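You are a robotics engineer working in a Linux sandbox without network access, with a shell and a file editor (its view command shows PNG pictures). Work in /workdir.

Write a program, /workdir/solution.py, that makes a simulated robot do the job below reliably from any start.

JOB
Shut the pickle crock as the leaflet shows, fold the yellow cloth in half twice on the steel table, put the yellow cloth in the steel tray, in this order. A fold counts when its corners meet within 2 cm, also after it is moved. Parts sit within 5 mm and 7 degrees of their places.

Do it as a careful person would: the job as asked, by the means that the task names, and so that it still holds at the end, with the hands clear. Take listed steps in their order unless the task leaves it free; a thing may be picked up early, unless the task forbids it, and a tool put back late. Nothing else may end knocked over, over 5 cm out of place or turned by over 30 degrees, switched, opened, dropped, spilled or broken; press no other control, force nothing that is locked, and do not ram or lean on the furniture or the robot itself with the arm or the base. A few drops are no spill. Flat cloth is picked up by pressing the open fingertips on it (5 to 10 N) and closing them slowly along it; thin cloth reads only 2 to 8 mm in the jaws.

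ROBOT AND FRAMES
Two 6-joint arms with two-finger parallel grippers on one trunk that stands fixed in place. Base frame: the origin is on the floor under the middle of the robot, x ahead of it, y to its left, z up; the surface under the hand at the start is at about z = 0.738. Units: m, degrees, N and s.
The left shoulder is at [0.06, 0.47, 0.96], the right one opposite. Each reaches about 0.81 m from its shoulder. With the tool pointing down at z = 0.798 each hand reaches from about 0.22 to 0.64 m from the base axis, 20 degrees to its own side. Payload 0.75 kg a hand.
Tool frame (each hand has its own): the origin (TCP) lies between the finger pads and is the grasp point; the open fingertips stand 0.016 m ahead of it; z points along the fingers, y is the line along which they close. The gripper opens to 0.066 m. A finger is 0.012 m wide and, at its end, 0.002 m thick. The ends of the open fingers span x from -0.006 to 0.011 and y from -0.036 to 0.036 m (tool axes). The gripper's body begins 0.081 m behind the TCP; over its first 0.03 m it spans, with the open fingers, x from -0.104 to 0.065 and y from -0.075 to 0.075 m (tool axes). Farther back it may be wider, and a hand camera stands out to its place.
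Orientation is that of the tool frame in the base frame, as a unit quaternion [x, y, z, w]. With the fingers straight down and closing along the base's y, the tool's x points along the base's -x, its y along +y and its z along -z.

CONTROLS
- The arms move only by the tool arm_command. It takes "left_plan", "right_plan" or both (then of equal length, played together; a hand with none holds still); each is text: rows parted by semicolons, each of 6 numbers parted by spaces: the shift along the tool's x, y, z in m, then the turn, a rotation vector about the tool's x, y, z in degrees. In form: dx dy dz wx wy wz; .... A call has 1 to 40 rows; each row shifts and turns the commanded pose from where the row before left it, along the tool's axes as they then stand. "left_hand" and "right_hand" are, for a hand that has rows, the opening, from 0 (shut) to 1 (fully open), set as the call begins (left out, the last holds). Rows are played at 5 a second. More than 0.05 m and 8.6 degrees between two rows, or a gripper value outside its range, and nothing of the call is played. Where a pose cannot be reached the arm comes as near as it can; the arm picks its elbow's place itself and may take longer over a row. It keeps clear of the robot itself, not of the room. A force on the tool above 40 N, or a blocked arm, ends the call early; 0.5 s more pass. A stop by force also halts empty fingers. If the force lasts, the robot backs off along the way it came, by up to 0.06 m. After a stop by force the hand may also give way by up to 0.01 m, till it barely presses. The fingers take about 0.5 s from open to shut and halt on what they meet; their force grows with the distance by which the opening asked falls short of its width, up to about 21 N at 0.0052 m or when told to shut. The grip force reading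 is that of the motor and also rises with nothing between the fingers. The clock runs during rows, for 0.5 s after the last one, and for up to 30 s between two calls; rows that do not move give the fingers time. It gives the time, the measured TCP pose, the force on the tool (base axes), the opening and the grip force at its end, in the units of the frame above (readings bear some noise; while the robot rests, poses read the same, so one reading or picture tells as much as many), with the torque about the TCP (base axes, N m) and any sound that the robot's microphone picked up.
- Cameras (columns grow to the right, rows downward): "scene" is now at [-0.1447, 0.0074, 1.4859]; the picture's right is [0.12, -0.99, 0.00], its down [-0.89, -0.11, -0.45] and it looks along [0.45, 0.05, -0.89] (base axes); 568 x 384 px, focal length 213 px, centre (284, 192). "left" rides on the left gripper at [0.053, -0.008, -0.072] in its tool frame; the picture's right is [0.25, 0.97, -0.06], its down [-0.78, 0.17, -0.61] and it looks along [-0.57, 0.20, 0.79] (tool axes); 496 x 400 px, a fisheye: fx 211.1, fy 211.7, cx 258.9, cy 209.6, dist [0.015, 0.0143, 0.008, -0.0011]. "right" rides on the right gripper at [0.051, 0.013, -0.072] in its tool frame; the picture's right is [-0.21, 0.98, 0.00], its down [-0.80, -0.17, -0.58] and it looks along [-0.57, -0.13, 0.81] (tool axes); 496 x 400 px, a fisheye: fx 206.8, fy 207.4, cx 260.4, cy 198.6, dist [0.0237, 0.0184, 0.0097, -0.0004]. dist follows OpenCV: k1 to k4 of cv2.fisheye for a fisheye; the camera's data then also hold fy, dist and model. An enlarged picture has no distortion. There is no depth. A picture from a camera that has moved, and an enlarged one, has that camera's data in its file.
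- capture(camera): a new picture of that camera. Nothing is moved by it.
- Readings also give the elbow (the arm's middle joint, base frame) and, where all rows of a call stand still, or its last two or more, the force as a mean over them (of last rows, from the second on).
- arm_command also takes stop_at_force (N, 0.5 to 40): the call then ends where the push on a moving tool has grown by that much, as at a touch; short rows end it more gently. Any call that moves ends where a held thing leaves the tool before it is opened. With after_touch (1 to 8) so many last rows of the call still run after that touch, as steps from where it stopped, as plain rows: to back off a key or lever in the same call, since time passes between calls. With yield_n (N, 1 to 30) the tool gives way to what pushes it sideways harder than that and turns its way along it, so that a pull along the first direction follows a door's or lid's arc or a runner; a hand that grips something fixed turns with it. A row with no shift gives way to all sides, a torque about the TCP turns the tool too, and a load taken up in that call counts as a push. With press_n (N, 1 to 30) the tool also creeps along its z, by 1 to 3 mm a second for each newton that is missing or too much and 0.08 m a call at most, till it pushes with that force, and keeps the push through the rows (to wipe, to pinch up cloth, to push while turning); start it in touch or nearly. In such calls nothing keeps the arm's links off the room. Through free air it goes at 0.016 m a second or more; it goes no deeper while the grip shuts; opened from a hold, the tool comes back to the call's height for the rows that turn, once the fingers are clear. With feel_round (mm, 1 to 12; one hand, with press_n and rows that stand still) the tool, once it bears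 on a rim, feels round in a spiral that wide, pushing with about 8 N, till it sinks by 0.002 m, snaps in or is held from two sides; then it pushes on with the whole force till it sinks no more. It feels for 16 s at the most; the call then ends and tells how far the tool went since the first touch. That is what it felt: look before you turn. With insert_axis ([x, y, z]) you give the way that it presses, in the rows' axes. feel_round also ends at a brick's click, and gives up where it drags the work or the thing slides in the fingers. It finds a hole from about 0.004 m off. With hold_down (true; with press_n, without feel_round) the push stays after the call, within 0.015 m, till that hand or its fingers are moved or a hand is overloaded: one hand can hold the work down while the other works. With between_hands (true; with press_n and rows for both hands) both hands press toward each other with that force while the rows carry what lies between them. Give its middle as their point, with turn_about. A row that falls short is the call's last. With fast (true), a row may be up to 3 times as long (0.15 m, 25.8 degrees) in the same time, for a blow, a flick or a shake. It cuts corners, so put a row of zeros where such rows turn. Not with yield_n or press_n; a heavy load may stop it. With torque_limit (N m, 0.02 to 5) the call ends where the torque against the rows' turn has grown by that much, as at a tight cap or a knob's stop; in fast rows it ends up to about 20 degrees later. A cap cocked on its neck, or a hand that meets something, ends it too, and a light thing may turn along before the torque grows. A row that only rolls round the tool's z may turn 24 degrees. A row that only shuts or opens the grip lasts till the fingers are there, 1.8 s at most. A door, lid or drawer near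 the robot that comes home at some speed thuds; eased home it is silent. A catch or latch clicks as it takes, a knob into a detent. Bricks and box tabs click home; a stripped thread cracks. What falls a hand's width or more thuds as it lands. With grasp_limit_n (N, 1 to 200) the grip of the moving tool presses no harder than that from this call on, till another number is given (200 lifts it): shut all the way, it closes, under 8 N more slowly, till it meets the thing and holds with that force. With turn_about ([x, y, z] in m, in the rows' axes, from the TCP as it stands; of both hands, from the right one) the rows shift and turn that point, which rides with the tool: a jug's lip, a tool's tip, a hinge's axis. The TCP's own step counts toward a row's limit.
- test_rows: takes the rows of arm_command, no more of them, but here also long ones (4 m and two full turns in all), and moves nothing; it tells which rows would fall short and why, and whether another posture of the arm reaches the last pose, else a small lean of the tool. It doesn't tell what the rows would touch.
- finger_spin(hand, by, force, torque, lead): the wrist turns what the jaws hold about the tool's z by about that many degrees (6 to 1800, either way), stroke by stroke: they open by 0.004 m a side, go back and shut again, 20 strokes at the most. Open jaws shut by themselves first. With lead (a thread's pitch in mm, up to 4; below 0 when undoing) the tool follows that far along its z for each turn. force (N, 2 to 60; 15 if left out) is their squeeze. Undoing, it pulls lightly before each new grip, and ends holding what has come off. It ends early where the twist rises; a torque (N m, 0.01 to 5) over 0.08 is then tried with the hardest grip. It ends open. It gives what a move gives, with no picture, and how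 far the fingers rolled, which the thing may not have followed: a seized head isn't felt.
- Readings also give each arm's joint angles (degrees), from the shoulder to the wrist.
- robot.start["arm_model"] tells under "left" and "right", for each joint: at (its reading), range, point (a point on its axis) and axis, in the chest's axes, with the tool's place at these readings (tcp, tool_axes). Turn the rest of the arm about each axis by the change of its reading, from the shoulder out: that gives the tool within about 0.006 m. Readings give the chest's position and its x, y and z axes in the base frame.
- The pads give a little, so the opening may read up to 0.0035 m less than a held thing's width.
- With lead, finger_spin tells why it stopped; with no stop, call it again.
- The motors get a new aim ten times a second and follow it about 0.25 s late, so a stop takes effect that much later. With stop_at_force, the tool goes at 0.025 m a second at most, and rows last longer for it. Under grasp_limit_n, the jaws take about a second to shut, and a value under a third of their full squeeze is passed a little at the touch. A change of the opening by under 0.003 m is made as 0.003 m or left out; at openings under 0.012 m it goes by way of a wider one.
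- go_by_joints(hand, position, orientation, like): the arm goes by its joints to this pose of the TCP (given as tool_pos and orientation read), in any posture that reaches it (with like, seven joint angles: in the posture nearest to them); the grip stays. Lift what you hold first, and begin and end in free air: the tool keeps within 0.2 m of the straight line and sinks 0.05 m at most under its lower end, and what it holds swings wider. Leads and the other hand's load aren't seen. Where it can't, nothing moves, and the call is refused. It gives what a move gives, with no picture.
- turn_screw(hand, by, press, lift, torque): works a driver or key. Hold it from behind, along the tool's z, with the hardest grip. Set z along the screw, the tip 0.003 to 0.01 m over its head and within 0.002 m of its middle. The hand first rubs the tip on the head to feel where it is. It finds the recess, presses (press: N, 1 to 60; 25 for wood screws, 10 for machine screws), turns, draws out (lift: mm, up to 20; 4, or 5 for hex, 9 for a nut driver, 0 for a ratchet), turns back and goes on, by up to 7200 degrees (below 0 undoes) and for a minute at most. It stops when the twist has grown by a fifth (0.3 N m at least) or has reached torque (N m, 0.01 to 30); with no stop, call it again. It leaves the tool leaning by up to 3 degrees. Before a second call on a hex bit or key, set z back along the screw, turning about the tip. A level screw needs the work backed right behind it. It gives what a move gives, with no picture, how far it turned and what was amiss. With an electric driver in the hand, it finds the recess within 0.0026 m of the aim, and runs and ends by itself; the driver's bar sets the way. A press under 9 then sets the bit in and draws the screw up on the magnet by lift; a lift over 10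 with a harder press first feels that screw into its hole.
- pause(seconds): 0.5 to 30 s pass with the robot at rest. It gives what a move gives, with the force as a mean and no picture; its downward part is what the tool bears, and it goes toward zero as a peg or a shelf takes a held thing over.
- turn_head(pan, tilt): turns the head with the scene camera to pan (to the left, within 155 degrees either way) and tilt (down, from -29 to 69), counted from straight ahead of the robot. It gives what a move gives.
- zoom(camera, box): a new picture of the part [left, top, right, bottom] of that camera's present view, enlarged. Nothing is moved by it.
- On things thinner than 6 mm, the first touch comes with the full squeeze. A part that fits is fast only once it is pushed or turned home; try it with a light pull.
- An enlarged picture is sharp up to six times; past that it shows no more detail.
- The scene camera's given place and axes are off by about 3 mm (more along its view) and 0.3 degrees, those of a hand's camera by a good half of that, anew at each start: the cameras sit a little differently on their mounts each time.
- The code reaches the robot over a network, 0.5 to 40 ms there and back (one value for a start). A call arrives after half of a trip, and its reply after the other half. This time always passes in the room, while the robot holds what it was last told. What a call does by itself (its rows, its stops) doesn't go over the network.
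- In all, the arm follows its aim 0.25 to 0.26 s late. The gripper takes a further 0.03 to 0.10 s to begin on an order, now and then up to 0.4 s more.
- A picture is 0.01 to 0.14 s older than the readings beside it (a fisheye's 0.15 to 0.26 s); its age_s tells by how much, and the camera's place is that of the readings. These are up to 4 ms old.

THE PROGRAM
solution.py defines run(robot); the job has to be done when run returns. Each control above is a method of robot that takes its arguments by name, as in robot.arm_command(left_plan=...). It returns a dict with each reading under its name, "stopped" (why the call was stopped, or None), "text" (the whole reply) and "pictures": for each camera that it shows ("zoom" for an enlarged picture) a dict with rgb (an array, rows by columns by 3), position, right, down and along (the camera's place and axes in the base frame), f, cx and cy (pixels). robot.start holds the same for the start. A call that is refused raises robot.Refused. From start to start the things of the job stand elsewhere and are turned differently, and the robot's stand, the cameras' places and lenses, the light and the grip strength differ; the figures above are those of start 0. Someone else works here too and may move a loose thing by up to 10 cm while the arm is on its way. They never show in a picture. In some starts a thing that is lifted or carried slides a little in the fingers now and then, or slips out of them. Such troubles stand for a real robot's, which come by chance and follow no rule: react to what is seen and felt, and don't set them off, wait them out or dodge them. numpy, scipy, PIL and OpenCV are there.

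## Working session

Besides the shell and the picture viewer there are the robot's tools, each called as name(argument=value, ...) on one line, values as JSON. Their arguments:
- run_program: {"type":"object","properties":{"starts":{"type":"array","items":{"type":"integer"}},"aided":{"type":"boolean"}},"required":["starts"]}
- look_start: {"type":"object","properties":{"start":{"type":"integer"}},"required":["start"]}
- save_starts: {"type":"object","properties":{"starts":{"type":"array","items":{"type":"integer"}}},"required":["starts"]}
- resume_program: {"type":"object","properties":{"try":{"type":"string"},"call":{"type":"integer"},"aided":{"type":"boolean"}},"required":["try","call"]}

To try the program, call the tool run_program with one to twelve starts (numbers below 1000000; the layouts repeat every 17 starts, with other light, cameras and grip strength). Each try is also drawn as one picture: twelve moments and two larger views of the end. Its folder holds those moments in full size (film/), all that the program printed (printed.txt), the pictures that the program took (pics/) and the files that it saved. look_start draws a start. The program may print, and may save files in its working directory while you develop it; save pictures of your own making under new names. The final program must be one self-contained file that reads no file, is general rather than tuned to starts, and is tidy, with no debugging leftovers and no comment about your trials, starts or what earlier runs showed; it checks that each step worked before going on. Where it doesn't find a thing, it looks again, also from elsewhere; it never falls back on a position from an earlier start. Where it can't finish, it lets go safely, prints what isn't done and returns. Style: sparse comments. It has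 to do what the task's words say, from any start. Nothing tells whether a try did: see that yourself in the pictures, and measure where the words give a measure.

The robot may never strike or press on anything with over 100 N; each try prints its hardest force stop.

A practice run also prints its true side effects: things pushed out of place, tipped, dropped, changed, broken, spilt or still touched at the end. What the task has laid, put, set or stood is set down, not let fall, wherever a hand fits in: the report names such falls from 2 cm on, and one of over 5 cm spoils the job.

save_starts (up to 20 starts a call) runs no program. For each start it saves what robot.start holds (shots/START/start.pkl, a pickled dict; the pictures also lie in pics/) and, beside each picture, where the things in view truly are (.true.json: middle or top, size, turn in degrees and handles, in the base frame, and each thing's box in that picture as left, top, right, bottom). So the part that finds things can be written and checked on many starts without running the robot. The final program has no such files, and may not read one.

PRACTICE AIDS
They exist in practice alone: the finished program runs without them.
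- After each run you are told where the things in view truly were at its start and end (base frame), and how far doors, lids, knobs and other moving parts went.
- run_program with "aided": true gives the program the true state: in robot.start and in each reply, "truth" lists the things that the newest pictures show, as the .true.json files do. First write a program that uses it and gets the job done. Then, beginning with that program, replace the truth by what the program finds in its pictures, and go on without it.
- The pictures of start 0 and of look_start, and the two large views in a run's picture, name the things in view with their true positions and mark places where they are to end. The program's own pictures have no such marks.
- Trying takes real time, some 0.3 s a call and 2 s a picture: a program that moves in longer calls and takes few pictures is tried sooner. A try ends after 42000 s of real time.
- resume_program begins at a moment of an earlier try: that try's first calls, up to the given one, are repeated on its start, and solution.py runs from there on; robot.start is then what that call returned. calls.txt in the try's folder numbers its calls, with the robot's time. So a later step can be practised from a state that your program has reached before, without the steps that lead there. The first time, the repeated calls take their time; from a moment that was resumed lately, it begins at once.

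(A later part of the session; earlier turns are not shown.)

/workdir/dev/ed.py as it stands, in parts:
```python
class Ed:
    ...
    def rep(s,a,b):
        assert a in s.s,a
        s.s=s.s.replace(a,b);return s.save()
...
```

```bash
cd /workdir/dev && cat m_cloth.py && cat m_main.py && cat t36.py && cat mk && cat d4
```

```text
# ---------------------------------------------------------------- the cloth

FLAT, STRIP, PACKET = np.array([(0.297, 0.397), (0.152, 0.397), (0.2, 0.155)])
LEAST_PLEAT, SINGLE_PLEAT, NEAT_PLEAT = 0.0012, 0.00225, 0.0056
HEM, FOLD_RADIUS = 0.04, 0.017
HAND_SPACING, SIDE_LEAN, FULL_LEAN = 0.1, 0.46, 0.55
LAYING_ROLL, SIDE_PIECE = 0.27, 0.172
FAR_END = 0.52
UNROLLING = ((0.016, 0.007, 0.002), (0.028, 0.013, 0.003), (0.04, 0.019, 0.004), (0.04, 0.026, 0.005), (0.04, 0.033, 0.005),
             (0.04, 0.033, 0.012), (0.04, 0.033, 0.055))


def by_tips(tip, rot):
    """The pose that puts the fingertips' lower corners at `tip`."""
    return tip - rot.apply([0.0025 - np.clip(0.05 * rot.apply([1, 0, 0])[2], -0.0045, 0.0045), 0, TIP]), rot


def tips_of(arm):
    return 2 * arm.pos - by_tips(arm.pos, arm.rot)[0]


def least_lean(arm, tips, yaw):
    for lean in np.linspace(0, FULL_LEAN, 11):
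        if all(arm.reaches(*by_tips(tip, attitude(yaw, lean)), 0.02) for tip in tips):
            break
    return attitude(yaw, lean)


def abreast(arms, tip, ahead, roll=0.0, spacing=HAND_SPACING):
    """Both hands side by side with their jaws along `ahead`, the left one at `tip`."""
    right = np.cross(ahead, UP)
    return {arm: by_tips(tip + (arm.side < 0) * spacing * right,
                         Rot.from_rotvec(roll * right) * attitude(heading(ahead) + arm.side * np.pi / 2, -SIDE_LEAN))
            for arm in arms}


class Outline:
    """The cloth from above. Its corners run near right, far right, far left, near left."""

    def __init__(self, corners, rim):
        self.corners, self.rim, self.centre = corners, rim, corners.mean(0)
        along, across = [-0.5, 0.5, 0.5, -0.5] @ corners, [-0.5, -0.5, 0.5, 0.5] @ corners
        self.size = np.array([length(along), length(across)])
        self.yaw = heading(along + np.cross(across, UP))
        self.ahead, self.aside = direction(self.yaw), direction(self.yaw + np.pi / 2)
        self.gaps = length(rim - corners[:, None]).min(1)

    @classmethod
    def around(cls, rim):
        yaw = wrap(np.radians(cv2.minAreaRect(rim[:, :2].astype(np.float32))[2]), np.pi / 2)
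        axes = Rot.from_euler("z", yaw).as_matrix()
        low, high = np.percentile(rim @ axes, [3, 97], axis=0)
        return cls(box_corners(axes @ (low + high) / 2, yaw, high - low), rim)

    def side(self, arm):
        return self.corners[[3, 2] if arm.side > 0 else [0, 1]]

    def matches(self, size, size_within, corners_within):
        return abs(self.size - size).max() < size_within and self.gaps.max() < corners_within


def find_corners(view, corners, edges, reaches=(10, 6, 3)):
    def shifted(x):
        return corners + np.c_[x.reshape(-1, 2), np.zeros(len(corners))]

    zeros = np.zeros(2 * len(corners))
    x, _ = fit_edges([view], lambda x, _: [(*edge, "yellow") for edge in edges(shifted(x))], zeros, zeros + 0.01, reaches)
    return shifted(x)


def end_edges(corners):
    """The edge between two corners, given counter-clockwise, and the first bit of either side."""
    along, steps = corners[1] - corners[0], np.linspace(0.1, 1, 20)[:, None]
    out = np.cross(unit(along), UP)
    for corner, sign in zip(corners, (1, -1)):
        yield corner + sign * steps * along / 2, 0 * steps + unit(along)
        yield corner - 0.04 * steps * out, 0 * steps + sign * out


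class Cloth:
    def __init__(self, bench):
        self.bench, self.body, self.eyes, self.arms = bench, bench.body, bench.eyes, bench.body.arms
        self.holding, self.turned_back = [], np.zeros(3)
        self.folds = self.misses = self.doubles = 0

    def view(self):
        self.bench.park()
        return self.eyes.zoom(self.bench.seek(self.bench.cloth_rim).mean(0), 0.32)

    def outline(self, view):
        rim = self.bench.cloth_rim(view, 0.002 + 0.002 * self.folds)
        outline = Outline(find_corners(view, Outline.around(rim).corners, lambda corners: [polygon_edge(corners)]), rim)
        dbg('look', I(outline.centre[:2]), I(outline.size), round(np.degrees(outline.yaw), 1), I(outline.gaps))
        return outline

    def find_end(self, view, end):
        """The left corner at the cloth's near (-1) or far (1) end, and the way the cloth runs there."""
        rim = self.bench.cloth_rim(view, 0.003)
        corners = Outline.around(rim[end * rim[:, 0] > max(end * rim[:, 0]) - 0.08]).corners
        right, left = find_corners(view, corners[[1, 2] if end > 0 else [3, 0]], end_edges)[::end]
        return left, np.cross(unit(left - right), UP)

    def edge_miss(self, view, arm, point, out):
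        """How far beyond `point` that arm's camera sees the cloth's edge."""
        steps, along = np.arange(-0.032, 0.032, 0.0005), np.cross(out, UP)
        beside_fingers = np.outer(np.linspace(0, 0.015, 9), along) * (along @ arm.rot.apply([1, 0, 0]))
        profile = np.median(sample(view.yellow, view.pixel(point + steps[:, None, None] * out + beside_fingers)), axis=1)
        fall = -ndi.gaussian_filter1d(profile, 2, order=1)
        return steps[fall.argmax()] * out if fall.max() > 0.04 else None

    def sight(self, arm, edges, needed=False):
        """The shift between these edges, each a point and the way out, and where that arm's camera sees them."""
        view = self.eyes.zoom(np.mean([point for point, _ in edges], 0), 0.06, arm)
        seen = [miss for miss in (self.edge_miss(view, arm, *edge) for edge in edges) if miss is not None]
        dbg('seen', I(sum(seen, np.zeros(3)))[:2], len(seen)) if not needed else 0
        if needed and len(seen) < len(edges):
            raise Setback("the cloth's edge is not where it was")
        return sum(seen, np.zeros(3))

    def hover(self, goals, opening, edges):
        """Brings the hands close over their goals, lined up by their own cameras with the cloth's `edges`."""
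        self.body.move({arm: [(at_height(pos + [-0.04, 0.08 * arm.side, 0], self.bench.table + 0.2), rot),
                              (pos + [0, 0.02 * arm.side, 0.1], rot), (pos + 0.05 * UP, rot)]
                        for arm, (pos, rot) in goals.items()}, 0.2, opening=opening)
        goals = {arm: (pos + 0.016 * UP - 0.003 * direction(arm.bearing(pos)), rot) for arm, (pos, rot) in goals.items()}
        self.body.settle(goals, 0.0013, 1 if edges else 5)
        if edges:
            for arm in goals:
                arm.trim(-np.clip(self.sight(arm, edges[arm], needed=True), -0.009, 0.009))
            dbg('trim', *[I(arm.errors - arm.calibration)[14:16] for arm in goals])
            self.body.settle(goals)

    def press(self, goals, opening, force, edges=None):
        self.hover(goals, opening, edges)
        self.bear_down(goals, opening, force)
        return {arm: arm.aim for arm in goals}

    def bear_down(self, goals, opening, force):
        """Sets the fingertips down and rolls each hand until both of them bear alike."""
        free, rolls = {arm: (min(arm.push, 3), arm.torque / 2) for arm in goals}, {}
        for _ in range(24):
            rows = {}
            for arm, (pos, rot) in goals.items():
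                push, gap, tilt = arm.push - free[arm][0], arm.pos[2] - pos[2], (rot * arm.rot.inv()).as_rotvec()
                if push > 5 and gap > 0.012 or length(tilt) > 0.15:
                    raise Setback("something is in the hand's way")
                give = length(level(pos - arm.shoulder)) ** 2 / JOINT_STIFFNESS * (UP + 0.7 * direction(arm.bearing(pos)))
                step = max(gap, 0.004) * UP if push < 1 else (force - push) * give
                if arm in rolls or push > force - 1 and length(tilt[:2]) < 0.02:
                    axis = unit(np.cross(rot.apply([0, 1, 0]), UP))
                    twist = (arm.torque - free[arm][1]) @ axis
                    roll = rolls.setdefault(arm, np.copysign(0.007, twist) * (opening > 0.01))
                    if roll * twist < 0 or abs(tilt @ axis) > 0.11:
                        rolls[arm] = -roll / 2 if abs(twist) > 0.25 * push * opening and abs(roll) > 0.003 else 0
                    if not rolls[arm]:
                        continue
                    step, tilt = 0, rolls[arm] * axis
                rows[arm] = [(arm.aim[0] - step * k, Rot.from_rotvec(tilt * k) * arm.aim[1]) for k in (0.3, 0.7, 1, 1, 1)]
            if not rows:
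                break
            self.body.send(rows)
        dbg('press', _, *[f'z{(arm.pos - pos)[2] * 1000:.0f} r{(arm.rot * rot.inv()).as_rotvec() @ unit(np.cross(rot.apply([0, 1, 0]), UP)) * 100:.0f}' for arm, (pos, rot) in goals.items()]) if opening > .01 else 0

    def pinch(self, goals, opening, force, edges=None, toward=(0, 0, 0), neat=()):
        """Gathers a pleat, `toward` a finger that stays put if that is given. The `neat` arms redo one that bunches."""
        aims = self.press(goals, opening, force, edges)
        self.holding = list(goals)
        shutting, parting = np.linspace(opening, 0, int(opening / 0.005)), np.linspace(0, opening, 4)
        for again in range(5):
            if again:
                self.body.stroke(aims, parting, np.outer((opening - parting) / 2 - JOINT_PLAY * (parting > 0), toward), 2)
            self.body.stroke(aims, shutting, np.outer((opening - shutting) / 2 + JOINT_PLAY, toward))
            self.body.ease_up(aims)
            aims = {arm: aims[arm] for arm in aims if arm in neat and arm.width > NEAT_PLEAT}
            if not aims:
                break
            dbg('jam', round(neat[0].width * 1000, 1))
        self.body.ease_up(goals)
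        dbg('pinch', np.array([arm.width for arm in goals]) * 1000, I([arm.pos[2] - goals[arm][0][2] for arm in goals]))
        if min(arm.width for arm in goals) < LEAST_PLEAT:
            raise Setback("the fingers have missed the cloth")

    def let_go(self, arms, opening):
        self.holding = []
        self.body.grip(arms, opening, 4)
        self.body.move({arm: [(arm.pos + 0.03 * UP, arm.rot), (arm.pos + [0, 0.015 * arm.side, 0.07], arm.rot)]
                        for arm in arms}, 0.08)

    def unroll(self, arms, ahead):
        """Lets go of an edge that was carried over, so that the trailing fingers brush its hem open."""
        self.holding, aims = [], {arm: arm.aim for arm in arms}
        for opening, on, up in UNROLLING:
            self.body.play({arm: [(pos + on * ahead + up * UP, rot)] for arm, (pos, rot) in aims.items()}, 0.08,
                           opening=opening, still=True)

    def set_down(self):
        """Lays down whatever the fingers hold, drawing it out toward the middle of the table."""
        arms = self.holding
        if arms:
            tips = np.mean([tips_of(arm) for arm in arms], 0)
            drop = max(tips[2] - self.bench.table - 0.015, 0)
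            step = np.array([np.sign(0.42 - tips[0]) * np.clip(2 * drop - 0.12, 0, abs(0.42 - tips[0]) + 0.08), 0, -drop])
            self.body.send({arm: [(arm.aim[0] + k * step, arm.aim[1]) for k in np.linspace(0, 1, 20)] for arm in arms},
                           still=True)
            self.let_go(arms, 0.045)

    def hang_and_lay(self, goals, yaw, slack):
        """Lifts the cloth until it hangs free, takes out the `slack` between the hands and draws it out on the table."""
        middle, edge, drop = np.mean([pos for pos, _ in goals.values()], 0), self.bench.near_edge, FLAT[0] / 2 - 0.014
        start = max(edge, 0.25)
        end = min(start + drop + 0.08, edge + 0.345, 0.6)

        def poses(share, x, height):
            spin, centre = Rot.from_euler("z", -share * yaw), np.array([x, middle[1], middle[2] + height])
            for pitch in np.linspace(0, 0.6, 7):
                found = {arm: (centre + spin.apply(pos - middle) + [0, share * arm.side * slack / 2, 0],
                               Rot.from_euler("y", -pitch) * spin * rot) for arm, (pos, rot) in goals.items()}
                if all(arm.reaches(*pose, 0.02) for arm, pose in found.items()):
                    break
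            return found

        def follow(*stations, **options):
            self.body.move({arm: [poses(*station)[arm] for station in stations] for arm in goals}, **options)

        follow((0, middle[0], drop), (0, middle[0] + min(start - middle[0], 0) / 4, drop + 0.05), (1, start, drop + 0.05),
               speed=0.1, rest=4)
        spy('hang', I(slack))
        follow((1, start, drop + 0.012), (1, end - 0.95 * drop + 0.02, drop - 0.018), speed=0.08)
        follow((1, end - 0.025, 0.028), (1, end, 0.01), speed=0.08, rest=2)

    def spread_jaws(self, goals, ahead):
        """The rear finger of each hand pins the cloth while the front one strokes along it."""
        aims = self.press(goals, 0.004, 6)
        self.body.stroke(aims, np.linspace(0.016, FULL_OPENING, 5), np.outer(np.linspace(0.009, 0.036, 5), ahead), 1)
        self.let_go(goals, FULL_OPENING)

    def along_diagonal(self, corner, out, behind):
        """The arm on that corner's side, and an attitude with its jaws along `out` that reaches `behind` the corner."""
        arm = min(self.arms, key=lambda arm: length(corner + 0.1 * out - arm.shoulder))
        easiest = arm.bearing(corner) - 0.3 * arm.side
        yaw = easiest + wrap(heading(out) + np.pi / 2 - easiest, np.pi)
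        return arm, least_lean(arm, [corner - behind * out + 0.1 * UP, corner + 0.05 * UP, corner], yaw)

    def smooth_corner(self, corner, out):
        arm, rot = self.along_diagonal(corner, out, 0.06)
        pos, rot = by_tips(corner - 0.057 * out, Rot.from_rotvec(0.04 * np.cross(out, UP)) * rot)
        if arm.reaches(pos + 0.035 * out + 0.03 * UP, rot):
            self.spread_jaws({arm: (pos, rot)}, out)

    def turn_back(self, view, corner):
        """Takes a turned-over corner by a pleat too small for the layer under it, and carries it back to its place."""
        rim = level(self.bench.cloth_rim(view, FOLD_RADIUS) - corner)
        fold = rim[length(rim) < 1.15 * length(rim).min()]
        out = np.linalg.svd(fold - fold.mean(0))[2][1]
        out *= -np.sign(fold.mean(0) @ out)
        opening = min(0.027 + 0.0035 * self.misses, 0.042)
        inset = 0.015 + opening / 2 + 0.012 * (self.doubles % 4)
        behind = -2 * fold.mean(0) @ out - FOLD_RADIUS - inset
        tip, span = at_height(corner - behind * out, self.bench.table), behind - min(inset, 0.04) - 0.005
        dbg('flap', I(tip - inset * out)[:2], I(min(_G['x'].corners(), key=lambda c: length(c - tip)))[:2])
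        arm, rot = self.along_diagonal(corner, out, behind)
        self.misses += 1
        self.pinch({arm: by_tips(tip, rot)}, opening, 6.5)
        poses = [by_tips(tip + share * span * out + up * UP, Rot.from_rotvec(LAYING_ROLL * share * np.cross(out, UP)) * rot)
                 for share, up in ((0.2, 0.035), (0.45, 0.05), (0.75, 0.045), (1, 0.018))]
        dragged = arm.width > SINGLE_PLEAT
        if not dragged:
            self.body.move({arm: poses[:1]}, 0.08, 2)
            now = self.bench.cloth_rim(self.eyes.zoom(corner + rim.mean(0), 0.32), FOLD_RADIUS) - corner
            dbg('dragged', I(min(now @ out) - min(rim @ out)))
            dragged = min(now @ out) - min(rim @ out) > 0.013
        if dragged:
            self.misses, self.doubles = max(self.misses - 2, 0), self.doubles + 1
            raise Setback("the fingers have taken both layers")
        self.body.move({arm: poses[1:]}, 0.08, 2)
        self.unroll([arm], out)
        self.turned_back, self.misses = out, 0
        outline = self.outline(self.view())
        spy('flat')
        k = length(outline.corners - corner).argmin()
        if 0.01 < outline.gaps[k] < 0.045:
            self.smooth_corner(outline.corners[k], out)
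            spy('flat')

    def fold_first(self, flat):
        """Lifts the cloth by its middle line, so that the halves hang together."""
        goals = {}
        for arm in self.arms:
            near, far = flat.side(arm)
            # A side that was turned back lies in wrinkles, so its middle is measured from its smooth end.
            slack = (FLAT[0] - length(far - near)) * (self.turned_back[1] * arm.side > 0) * np.sign(self.turned_back[0])
            tip = (near + far) / 2 - 0.028 * arm.side * flat.aside + (slack / 2 + 0.0032 + 0.0006 * arm.side) * flat.ahead
            goals[arm] = by_tips(tip, least_lean(arm, [tip, tip + 0.1 * UP], flat.yaw - arm.side * np.pi / 2))
        self.pinch(goals, 0.042, 11)
        self.hang_and_lay(goals, flat.yaw, max(FLAT[1] - flat.size[1] - 0.006, 0))
        self.let_go(goals, 0.03)
        self.folds, self.misses = 1, 0

    def turn_strip(self, strip, near):
        """Slides the strip with a fingertip of each hand until it runs straight ahead from `near`."""
        yaw = strip.yaw + np.pi / 2 * strip.size.argmax()
        spread, turn = 0.1 * direction(yaw) + 0.035 * direction(yaw + np.pi / 2), -1.03 * yaw

        def pose(arm, share, centre):
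            spin = Rot.from_euler("z", share * turn)
            tip = centre + spin.apply(arm.side * spread * (1 + 0.02 * share) - 0.02 * direction(yaw))
            lean = np.clip(2 * (length(level(tip - arm.shoulder)) - 0.32), 0.2, FULL_LEAN)
            return by_tips(tip, Rot.from_rotvec(lean * direction(arm.bearing(tip) - np.pi / 2)) * spin
                           * attitude(-0.5 * arm.side - turn / 2))

        end = np.array([near + strip.size.max() / 2, -0.01, strip.centre[2]])
        while end[1] < 0.07 and not self.body.left.reaches(*pose(self.body.left, 1, end), 0.03):
            end[1] += 0.005
        if yaw < 0.8:
            end[1] = np.clip(strip.centre[1], end[1], end[1] + 0.03)
        turned = end - [0.06 * (yaw > 0.8), 0, 0]
        goals = {arm: pose(arm, 0, strip.centre) for arm in self.arms}
        self.press(goals, 0.004, 7)
        shares = np.linspace(0, 1, 13)[1:]
        self.body.drag({arm: [pose(arm, share, strip.centre + share * (turned - strip.centre)) for share in shares]
                        + [pose(arm, 1, end)] for arm in goals})
        self.let_go(goals, 0.004)

    def carry(self, tip, ahead, *stations):
        """Takes both hands abreast through stations of (way ahead of `tip`, height over the table, roll)."""
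        poses = [abreast(self.arms, at_height(tip + on * ahead, self.bench.table + up), ahead, roll, HAND_SPACING + 0.005)
                 for on, up, roll in stations]
        self.body.move({arm: [pose[arm] for pose in poses] for arm in self.arms}, 0.08, 2)
        return poses[-1]

    def take_near_end(self, corner, ahead, rim):
        """Pushes both layers of the strip's near end up into a pleat; gives the left hand's distance from the corner."""
        right = np.cross(ahead, UP)
        notch = min((rim[(rim - corner) @ ahead < 0.003] - corner) @ right, default=0)
        inset = np.clip(notch + 0.014, 0.024, 0.03) + 0.004 * (self.misses % 2)
        tip = at_height(corner + inset * right + (HEM / 2 - 0.001) * ahead, self.bench.table)
        self.misses += 1
        edges = {self.body.left: [(corner + inset * right, -ahead), (corner + 0.015 * ahead, -right)],
                 self.body.right: [(corner + (inset + HAND_SPACING) * right, -ahead)]}
        spy('corners', [corner])
        self.pinch(abreast(self.arms, tip, ahead, 0.035), HEM + 0.009, 12, edges, ahead, [self.body.left])
        self.carry(tip, ahead, (0.033, 0.055, 0))
        spy2('lifted')
        rim = self.bench.cloth_rim(self.eyes.zoom(tip + 0.05 * ahead, 0.2))
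        if min((rim - tips_of(self.body.left)) @ ahead) < -0.012:
            raise Setback("the lower layer is not in the fingers")
        return inset

    def far_place(self, strip, inset):
        """Where the left hand can lay the strip's end down without meeting the crock."""
        nearest, crock = self.bench.near_edge + 0.01 + PACKET[0], self.bench.crock
        far = np.array([max(nearest, FAR_END), min(strip.corners[2, 1] - inset, 0.125), self.bench.table])
        while np.hypot(*np.maximum(crock - far - [0, SIDE_PIECE, 0], 0)[:2]) < CROCK.radius + 0.014:
            far -= [0.005, 0, 0] if far[0] > max(nearest, FAR_END - 0.045) else [0, 0.005, 0]
        return far

    def fold_second(self, strip, inset):
        """Draws the strip within reach by the end that the hands hold, and lays that end on the far one."""
        left = self.body.left
        self.body.right.trim([0.006, left.calibration[15] - left.errors[15], 0])
        left.trim()
        far = self.far_place(strip, inset)
        short = max(FAR_END - far[0], 0)
        dbg('line', I(far - tips_of(left))[:2], I(far))
        self.carry(far, direction(0), (short - 0.26, 0.12, 0), (short - 0.255, 0.19 + short, 0))
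        corner, out = self.find_end(self.eyes.zoom(far, 0.25), 1)
        right, ahead = np.cross(out, UP), direction(0.6 * heading(out))
        tip = corner + (inset - 0.007) * right - 0.059 * ahead
        spy('corners', [corner])
        self.carry(tip, ahead, (-0.135, 0.155, 0), (-0.095, 0.123, 0))
        tip = tip + self.sight(left, [(corner - 0.02 * out, -right)])
        goals = self.carry(tip, ahead, (-0.067, 0.1, 0.08), (-0.011, 0.052, LAYING_ROLL), (0, 0.036, LAYING_ROLL))
        for arm, (pos, _) in goals.items():
            dbg('lead', I(arm.lead), I(pos - arm.pos))
            arm.lead = arm.lead + pos - arm.pos
        tip = tip + self.sight(left, [(corner + 0.035 * right, out)])
        self.carry(tip, ahead, (0, 0.033, LAYING_ROLL)) #D
        self.carry(tip, ahead, (0, 0.033, LAYING_ROLL), (0, 0.018, LAYING_ROLL))
        self.eyes.zoom(corner, 0.06, left) #D
        spy2('over')
        self.unroll(self.arms, ahead)
        self.folds = 2
        spy2('swept')
        self.smooth_end()

    def smooth_end(self):
        """Strokes the pinched end flat, first with both hands abreast and then toward the free corners."""
        corner, ahead = self.find_end(self.view(), 1)
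        ahead = direction(np.clip(heading(ahead), -0.08, 0.08))
        tip = corner + 0.022 * np.cross(ahead, UP) - 0.06 * ahead
        ends = abreast(self.arms, tip + 0.035 * ahead + 0.03 * UP, ahead, 0.06)
        arms = [arm for arm in self.arms if arm.reaches(*ends[arm])]
        if arms:
            self.spread_jaws(abreast(arms, tip, ahead, 0.06), ahead)
        spy_miss('iron', len(arms))
        corner, ahead = self.find_end(self.view(), 1)
        self.smooth_corner(corner, direction(heading(ahead) + np.pi / 4))

    def fold(self):
        """Does the step that the cloth's outline calls for, until it lies folded twice."""
        self.set_down()
        near = max(self.bench.near_edge + 0.042, 0.276)
        for _ in range(8):
            view = self.view()
            outline = self.outline(view)
            spy('state', self.folds)
            if self.folds == 2 and outline.matches(PACKET, 0.045, 0.05):
                return
            if self.folds == 0 and outline.matches(FLAT, 0.04, 0.08):
                self.fold_first(outline)
            elif self.folds == 0 and outline.matches(FLAT, 0.07, 0.2) and outline.gaps.max() > 0.05:
                self.turn_back(view, outline.corners[outline.gaps.argmax()])
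            elif self.folds == 1 and outline.matches(STRIP, 0.04, 0.05):
                self.turn_strip(outline, near)
            elif self.folds == 1 and outline.matches(STRIP[::-1], 0.08, 0.08):
                corner, ahead = self.find_end(view, -1)
                dbg('end', I(corner[0] - near), I(corner[0] + STRIP[0] * ahead[1] - near))
                if corner[0] + min(STRIP[0] * ahead[1], 0) > near - 0.023:
                    self.fold_second(outline, self.take_near_end(corner, ahead, outline.rim))
                else:
                    self.turn_strip(outline, near)
            else:
                break
        raise Setback("the cloth does not lie as it should")

    def slide_packet(self, packet, place, yaw):
        """Slides the folded cloth under the right hand's fingertips."""
        arm, start = self.body.right, at_height(packet.centre - 0.03 * packet.aside, self.bench.table + 0.004)
        end = at_height(place - 0.03 * direction(yaw + np.pi / 2), start[2])
        rot = least_lean(arm, [start + 0.1 * UP, start - 0.015 * UP, end], max(packet.yaw, arm.bearing(start) - 0.6))
        self.press({arm: by_tips(start, rot)}, FULL_OPENING, 7)
        self.body.drag({arm: [by_tips(end, Rot.from_euler("z", yaw - packet.yaw) * rot)]})
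        self.let_go([arm], FULL_OPENING)

    def draw_into_tray(self, packet, tray, yaw, shown):
        """Takes the folded cloth by its closed side and draws it over the tray's rim."""
        arm = self.body.right
        tip = at_height(packet.side(arm).mean(0) + (FULL_OPENING / 2 - 0.003) * packet.aside, self.bench.table + 0.004)
        rot = least_lean(arm, [tip, tip + 0.03 * packet.aside + 0.05 * UP], packet.yaw)
        self.pinch({arm: by_tips(tip, Rot.from_rotvec(0.06 * packet.ahead) * rot)}, FULL_OPENING, 14,
                   {arm: [(packet.side(arm).mean(0), -packet.aside)]})
        spy('grasp')
        tray, yaw, share = self.bench.fit_tray(tray, yaw)
        if share < 0.42 * shown:
            raise Setback("the steel tray has been moved")
        aside = direction(yaw + np.pi / 2)
        rot = least_lean(arm, [tray + 0.19 * aside], yaw)
        stations = (0.19, 0.012), (0.16, 0.06), (0.06, 0.057), (0, 0.038), (-0.044, 0.025)
        poses = [by_tips(tray + 0.008 * direction(yaw) + min(out, (tips_of(arm) - tray) @ aside) * aside + up * UP, rot)
                 for out, up in stations]
        self.body.move({arm: poses}, 0.06, rest=2)
        dbg('lag', I(arm.pos - poses[-1][0]))
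        self.body.shift({arm: min(tray[2] + 0.014 - tips_of(arm)[2], 0) * UP}, rest=1)
        self.let_go([arm], 0.04)

    def put_in_tray(self):
        self.set_down()
        for turn in range(5):
            view = self.view()
            tray, yaw, shown = self.bench.seek(self.bench.find_tray)
            beyond = outside(self.bench.cloth_rim(view, TRAY[2]), tray, yaw, TRAY)
            dbg('out', I(beyond.max()), round(shown, 2))
            if beyond.max() < 0.02:
                return
            packet, beside = self.outline(view), tray + 0.215 * direction(yaw + np.pi / 2)
            astray = abs((packet.centre - beside) @ direction(yaw)) > 0.02 or abs(packet.yaw - yaw) > 0.08
            if astray and turn < 2 and beyond.min() > 0:
                self.slide_packet(packet, beside, yaw)
            else:
                spy_miss('slid', I(packet.centre - beside)[:2], round(np.degrees(packet.yaw - yaw)))
                self.draw_into_tray(packet, tray, yaw, shown)
        raise Setback("the cloth does not lie in the tray")


# ---------------------------------------------------------------- the job

def run(robot):
    troubles = Setback, robot.Refused
    undone = ["shut the pickle crock", "fold the yellow cloth", "put the yellow cloth in the steel tray"]
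    bench = Bench(robot)
    tidying = [bench.park]
    try:
        bench.survey()
        crock, cloth = Crock(bench), Cloth(bench)
        for step, tries, let_go in ((crock.shut, 1, crock.empty_hand), (cloth.fold, 12, cloth.set_down),
                                    (cloth.put_in_tray, 3, cloth.set_down)):
            tidying = [let_go, bench.park]
            persist(step, tries)
            undone.pop(0)
    except troubles as trouble:
        print(f"Stopped: {trouble}. Not done: {', '.join(undone)}.")
        for step in tidying:
            try:
                step()
            except troubles as trouble:
                print(f"The hands may not be clear: {trouble}.")
def main(x):
    k=Crock(x.B);k.shut();dbg('CROCK',x.r.last['clock'] if 'clock' in x.r.last else 0)
    c=x.c
    persist(c.fold,12);spy_miss('FOLD2')
    t=x.r.T['cloth tray']['top'];c.put_in_tray();T=x.r.T
    spy_miss('TRAY',I(np.subtract(T['yellow cloth']['centre'],T['cloth tray']['top']))[:2],I(length(np.subtract(t,T['cloth tray']['top']))))
cd /workdir/dev; cat m_motion.py m_vision.py m_scene.py m_shapes.py m_crock.py m_cloth.py rec.py ids.py states.py x.py $@ > ../solution.py; python -m py_compile ../solution.py
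 python lint.py
#!/usr/bin/env python
import sys,re,glob
for d in sorted(glob.glob(f'/workdir/runs/{sys.argv[1]}_*'),key=lambda d:int(d.split('start')[-1])):
    out=[];seen=0;s=int(d.split('start')[-1])
    for l in open(d+'/dbg.txt'):
        n,tag,*r=re.sub(r'\[ +','[',l).replace(' ]',']').split();r=' '.join(r);k=re.findall(r'\[.*?\]',r)
        if tag=='CROCK': out=[];continue
        if tag in('trim','flap'): seen=1
        if tag=='pinch' and seen==1: out.append(k[0])
        if tag=='jam': out.append('J'+r)
        if tag=='flap': out.append('flap')
        if tag=='over' and 'true' not in r: out.append('T'+k[0]);seen=2
        if tag in('FOLD2','TRAY'): out.append(f'|{n} '+' '.join(k[:3])+' z'+k[3].split()[2]+' ='+r.split('max')[1].split()[1]);seen=0
        if tag=='SETBACK' or '<' in r: out.append('!'+r[-45:])
    print(s,'L%d'%(s%17),*out)
```

```bash
cd /workdir/dev && python a91.py 119 2>&1 | tail -20; cat ed.py; cat final.py
```

```text
12 [11. 13. 14. 15. 17. 19. 20. 21. 21. 21. 23. 27.]
3 [ 0.4 -0.1 -1.9] [2.6 4.1 0.5]
1 [-1.8 -0.5  6.2] [3.5 4.3 3.1]
2 [-10.   -2.7   9.1] [5.6 7.7 3.5]
-3 [43.4 52.5 62.7 72.5]
0 [48.4 58.6 69.9 77.9]
3 [50.  61.  71.9 77.8]
6 [48.9 60.  68.9 73. ]
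class Ed:
    def __init__(s,f): s.f=f;s.s=open(f).read()
    def rep(s,a,b):
        assert a in s.s,a
        s.s=s.s.replace(a,b);return s.save()
    def sub(s,a,b,new):
        i=s.s.index(a);j=s.s.index(b,i) if b else len(s.s);s.s=s.s[:i]+new+s.s[j:];return s.save()
    def save(s): open(s.f,'w').write(s.s);return s
import re,ast
src=''.join(open(f'/workdir/dev/m_{m}.py').read() for m in 'motion vision scene shapes crock cloth main'.split())
out=[l for l in src.split('\n') if not re.match(r'\s*(dbg|spy\w*)\(',l) and not l.rstrip().endswith('#D')]
src='\n'.join(out);ast.parse(src)
open('/workdir/solution.py','w').write(src)
for i,l in enumerate(out):
    if len(l)>130 or re.search(r'\b(dbg|spy|I)\(',l): print(i+1,len(l),l.strip()[:60])
print(len(out),'lines')
```

```bash
cd /workdir/dev && cat a91.py && python - <<'E'
from ed import Ed
Ed('m_cloth.py').rep("(inset - 0.007) * right - 0.059 * ahead","(inset - 0.0085) * right - 0.052 * ahead")
E
./mk t36.py; ls ../runs | tail -3
```

```text
import sys,glob,re,numpy as np
np.set_printoptions(precision=1,suppress=True,linewidth=200)
A=[]
for r in sys.argv[1:]:
  for d in sorted(glob.glob(f'/workdir/runs/{r}_start*')):
    t=re.sub(r'\[ +','[',open(d+'/dbg.txt').read());m=re.search(r'TRAY(.*)',t)
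    if not m: continue
    k=[np.array(v.split(),float) for v in re.findall(r'\[(.*?)\]',m.group(1))]
    C=np.zeros((4,3));C[3,:2],C[2,:2],C[1,:2],C[:,2]=k[:4];A.append(C)
if '106' in sys.argv:
  for c in ([[603,-266,749],[604,-269,754],[598,-266,756],[602,-268,747]],[[549,-357,754],[550,-360,756],[547,-363,764],[549,-358,752]],[[513,-317,742],[520,-315,745],[513,-324,748],[514,-318,741]],[[630,-198,741],[624,-194,748],[618,-195,750],[631,-199,739]],[[681,-323,743],[676,-321,749],[672,-318,753],[683,-328,741]],[[556,-332,753],[558,-331,760],[553,-340,763],[557,-333,751]],[[674,-310,751],[663,-300,760],[656,-305,762],[669,-300,749]],[[589,-306,741],[586,-302,752],[579,-301,753],[591,-308,740]],[[598,-259,742],[606,-263,747],[597,-271,751],[598,-263,741]],[[527,-396,745],[532,-399,753],[524,-401,752],[526,-397,743]]): A.append(np.array(c,float)-c[0])
A=np.array(A);mx=lambda A:np.linalg.norm(A[:,:,None]-A[:,None],axis=-1).max((1,2))
G=A[mx(A)<28];print(len(A),np.sort(mx(A)).round())
for i in(3,1,2): print(i,(G[:,i]-G[:,0]).mean(0),(G[:,i]-G[:,0]).std(0))
for dy in(-3,0,3,6):
    row=[]
    for dx in(-3,0,3,6):
        B=A.copy();B[:,1:3]+=[dx,dy,0];row.append(np.mean(1/(1+np.exp((mx(B)-20)/1.5))))
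    print(dy,np.array(row)*100)
119_start159
119_start160
119_start162
```

```bash
cd /workdir/dev && grep -n "0.052 \* ahead" m_cloth.py ../solution.py; tail -8 ../solution.py; ls ../runs | tail -3
```

```text
m_cloth.py:370:        tip = corner + (inset - 0.0085) * right - 0.052 * ahead
../solution.py:1350:        tip = corner + (inset - 0.0085) * right - 0.052 * ahead
    else: o=at_height(C[0],x.z);dbg(tag,round(np.degrees(heading(u))),'T',I((T-o)@A),*I((C[[3,2,1]]-o)@A),*a)
    return length(C[2]-C[1])<.022 and C[2,2]-x.z>.02
def main(x):
    k=Crock(x.B);k.shut();dbg('CROCK',x.r.last['clock'] if 'clock' in x.r.last else 0)
    c=x.c
    persist(c.fold,12);spy_miss('FOLD2')
    t=x.r.T['cloth tray']['top'];c.put_in_tray();T=x.r.T
    spy_miss('TRAY',I(np.subtract(T['yellow cloth']['centre'],T['cloth tray']['top']))[:2],I(length(np.subtract(t,T['cloth tray']['top']))))
119_start159
119_start160
119_start162
```

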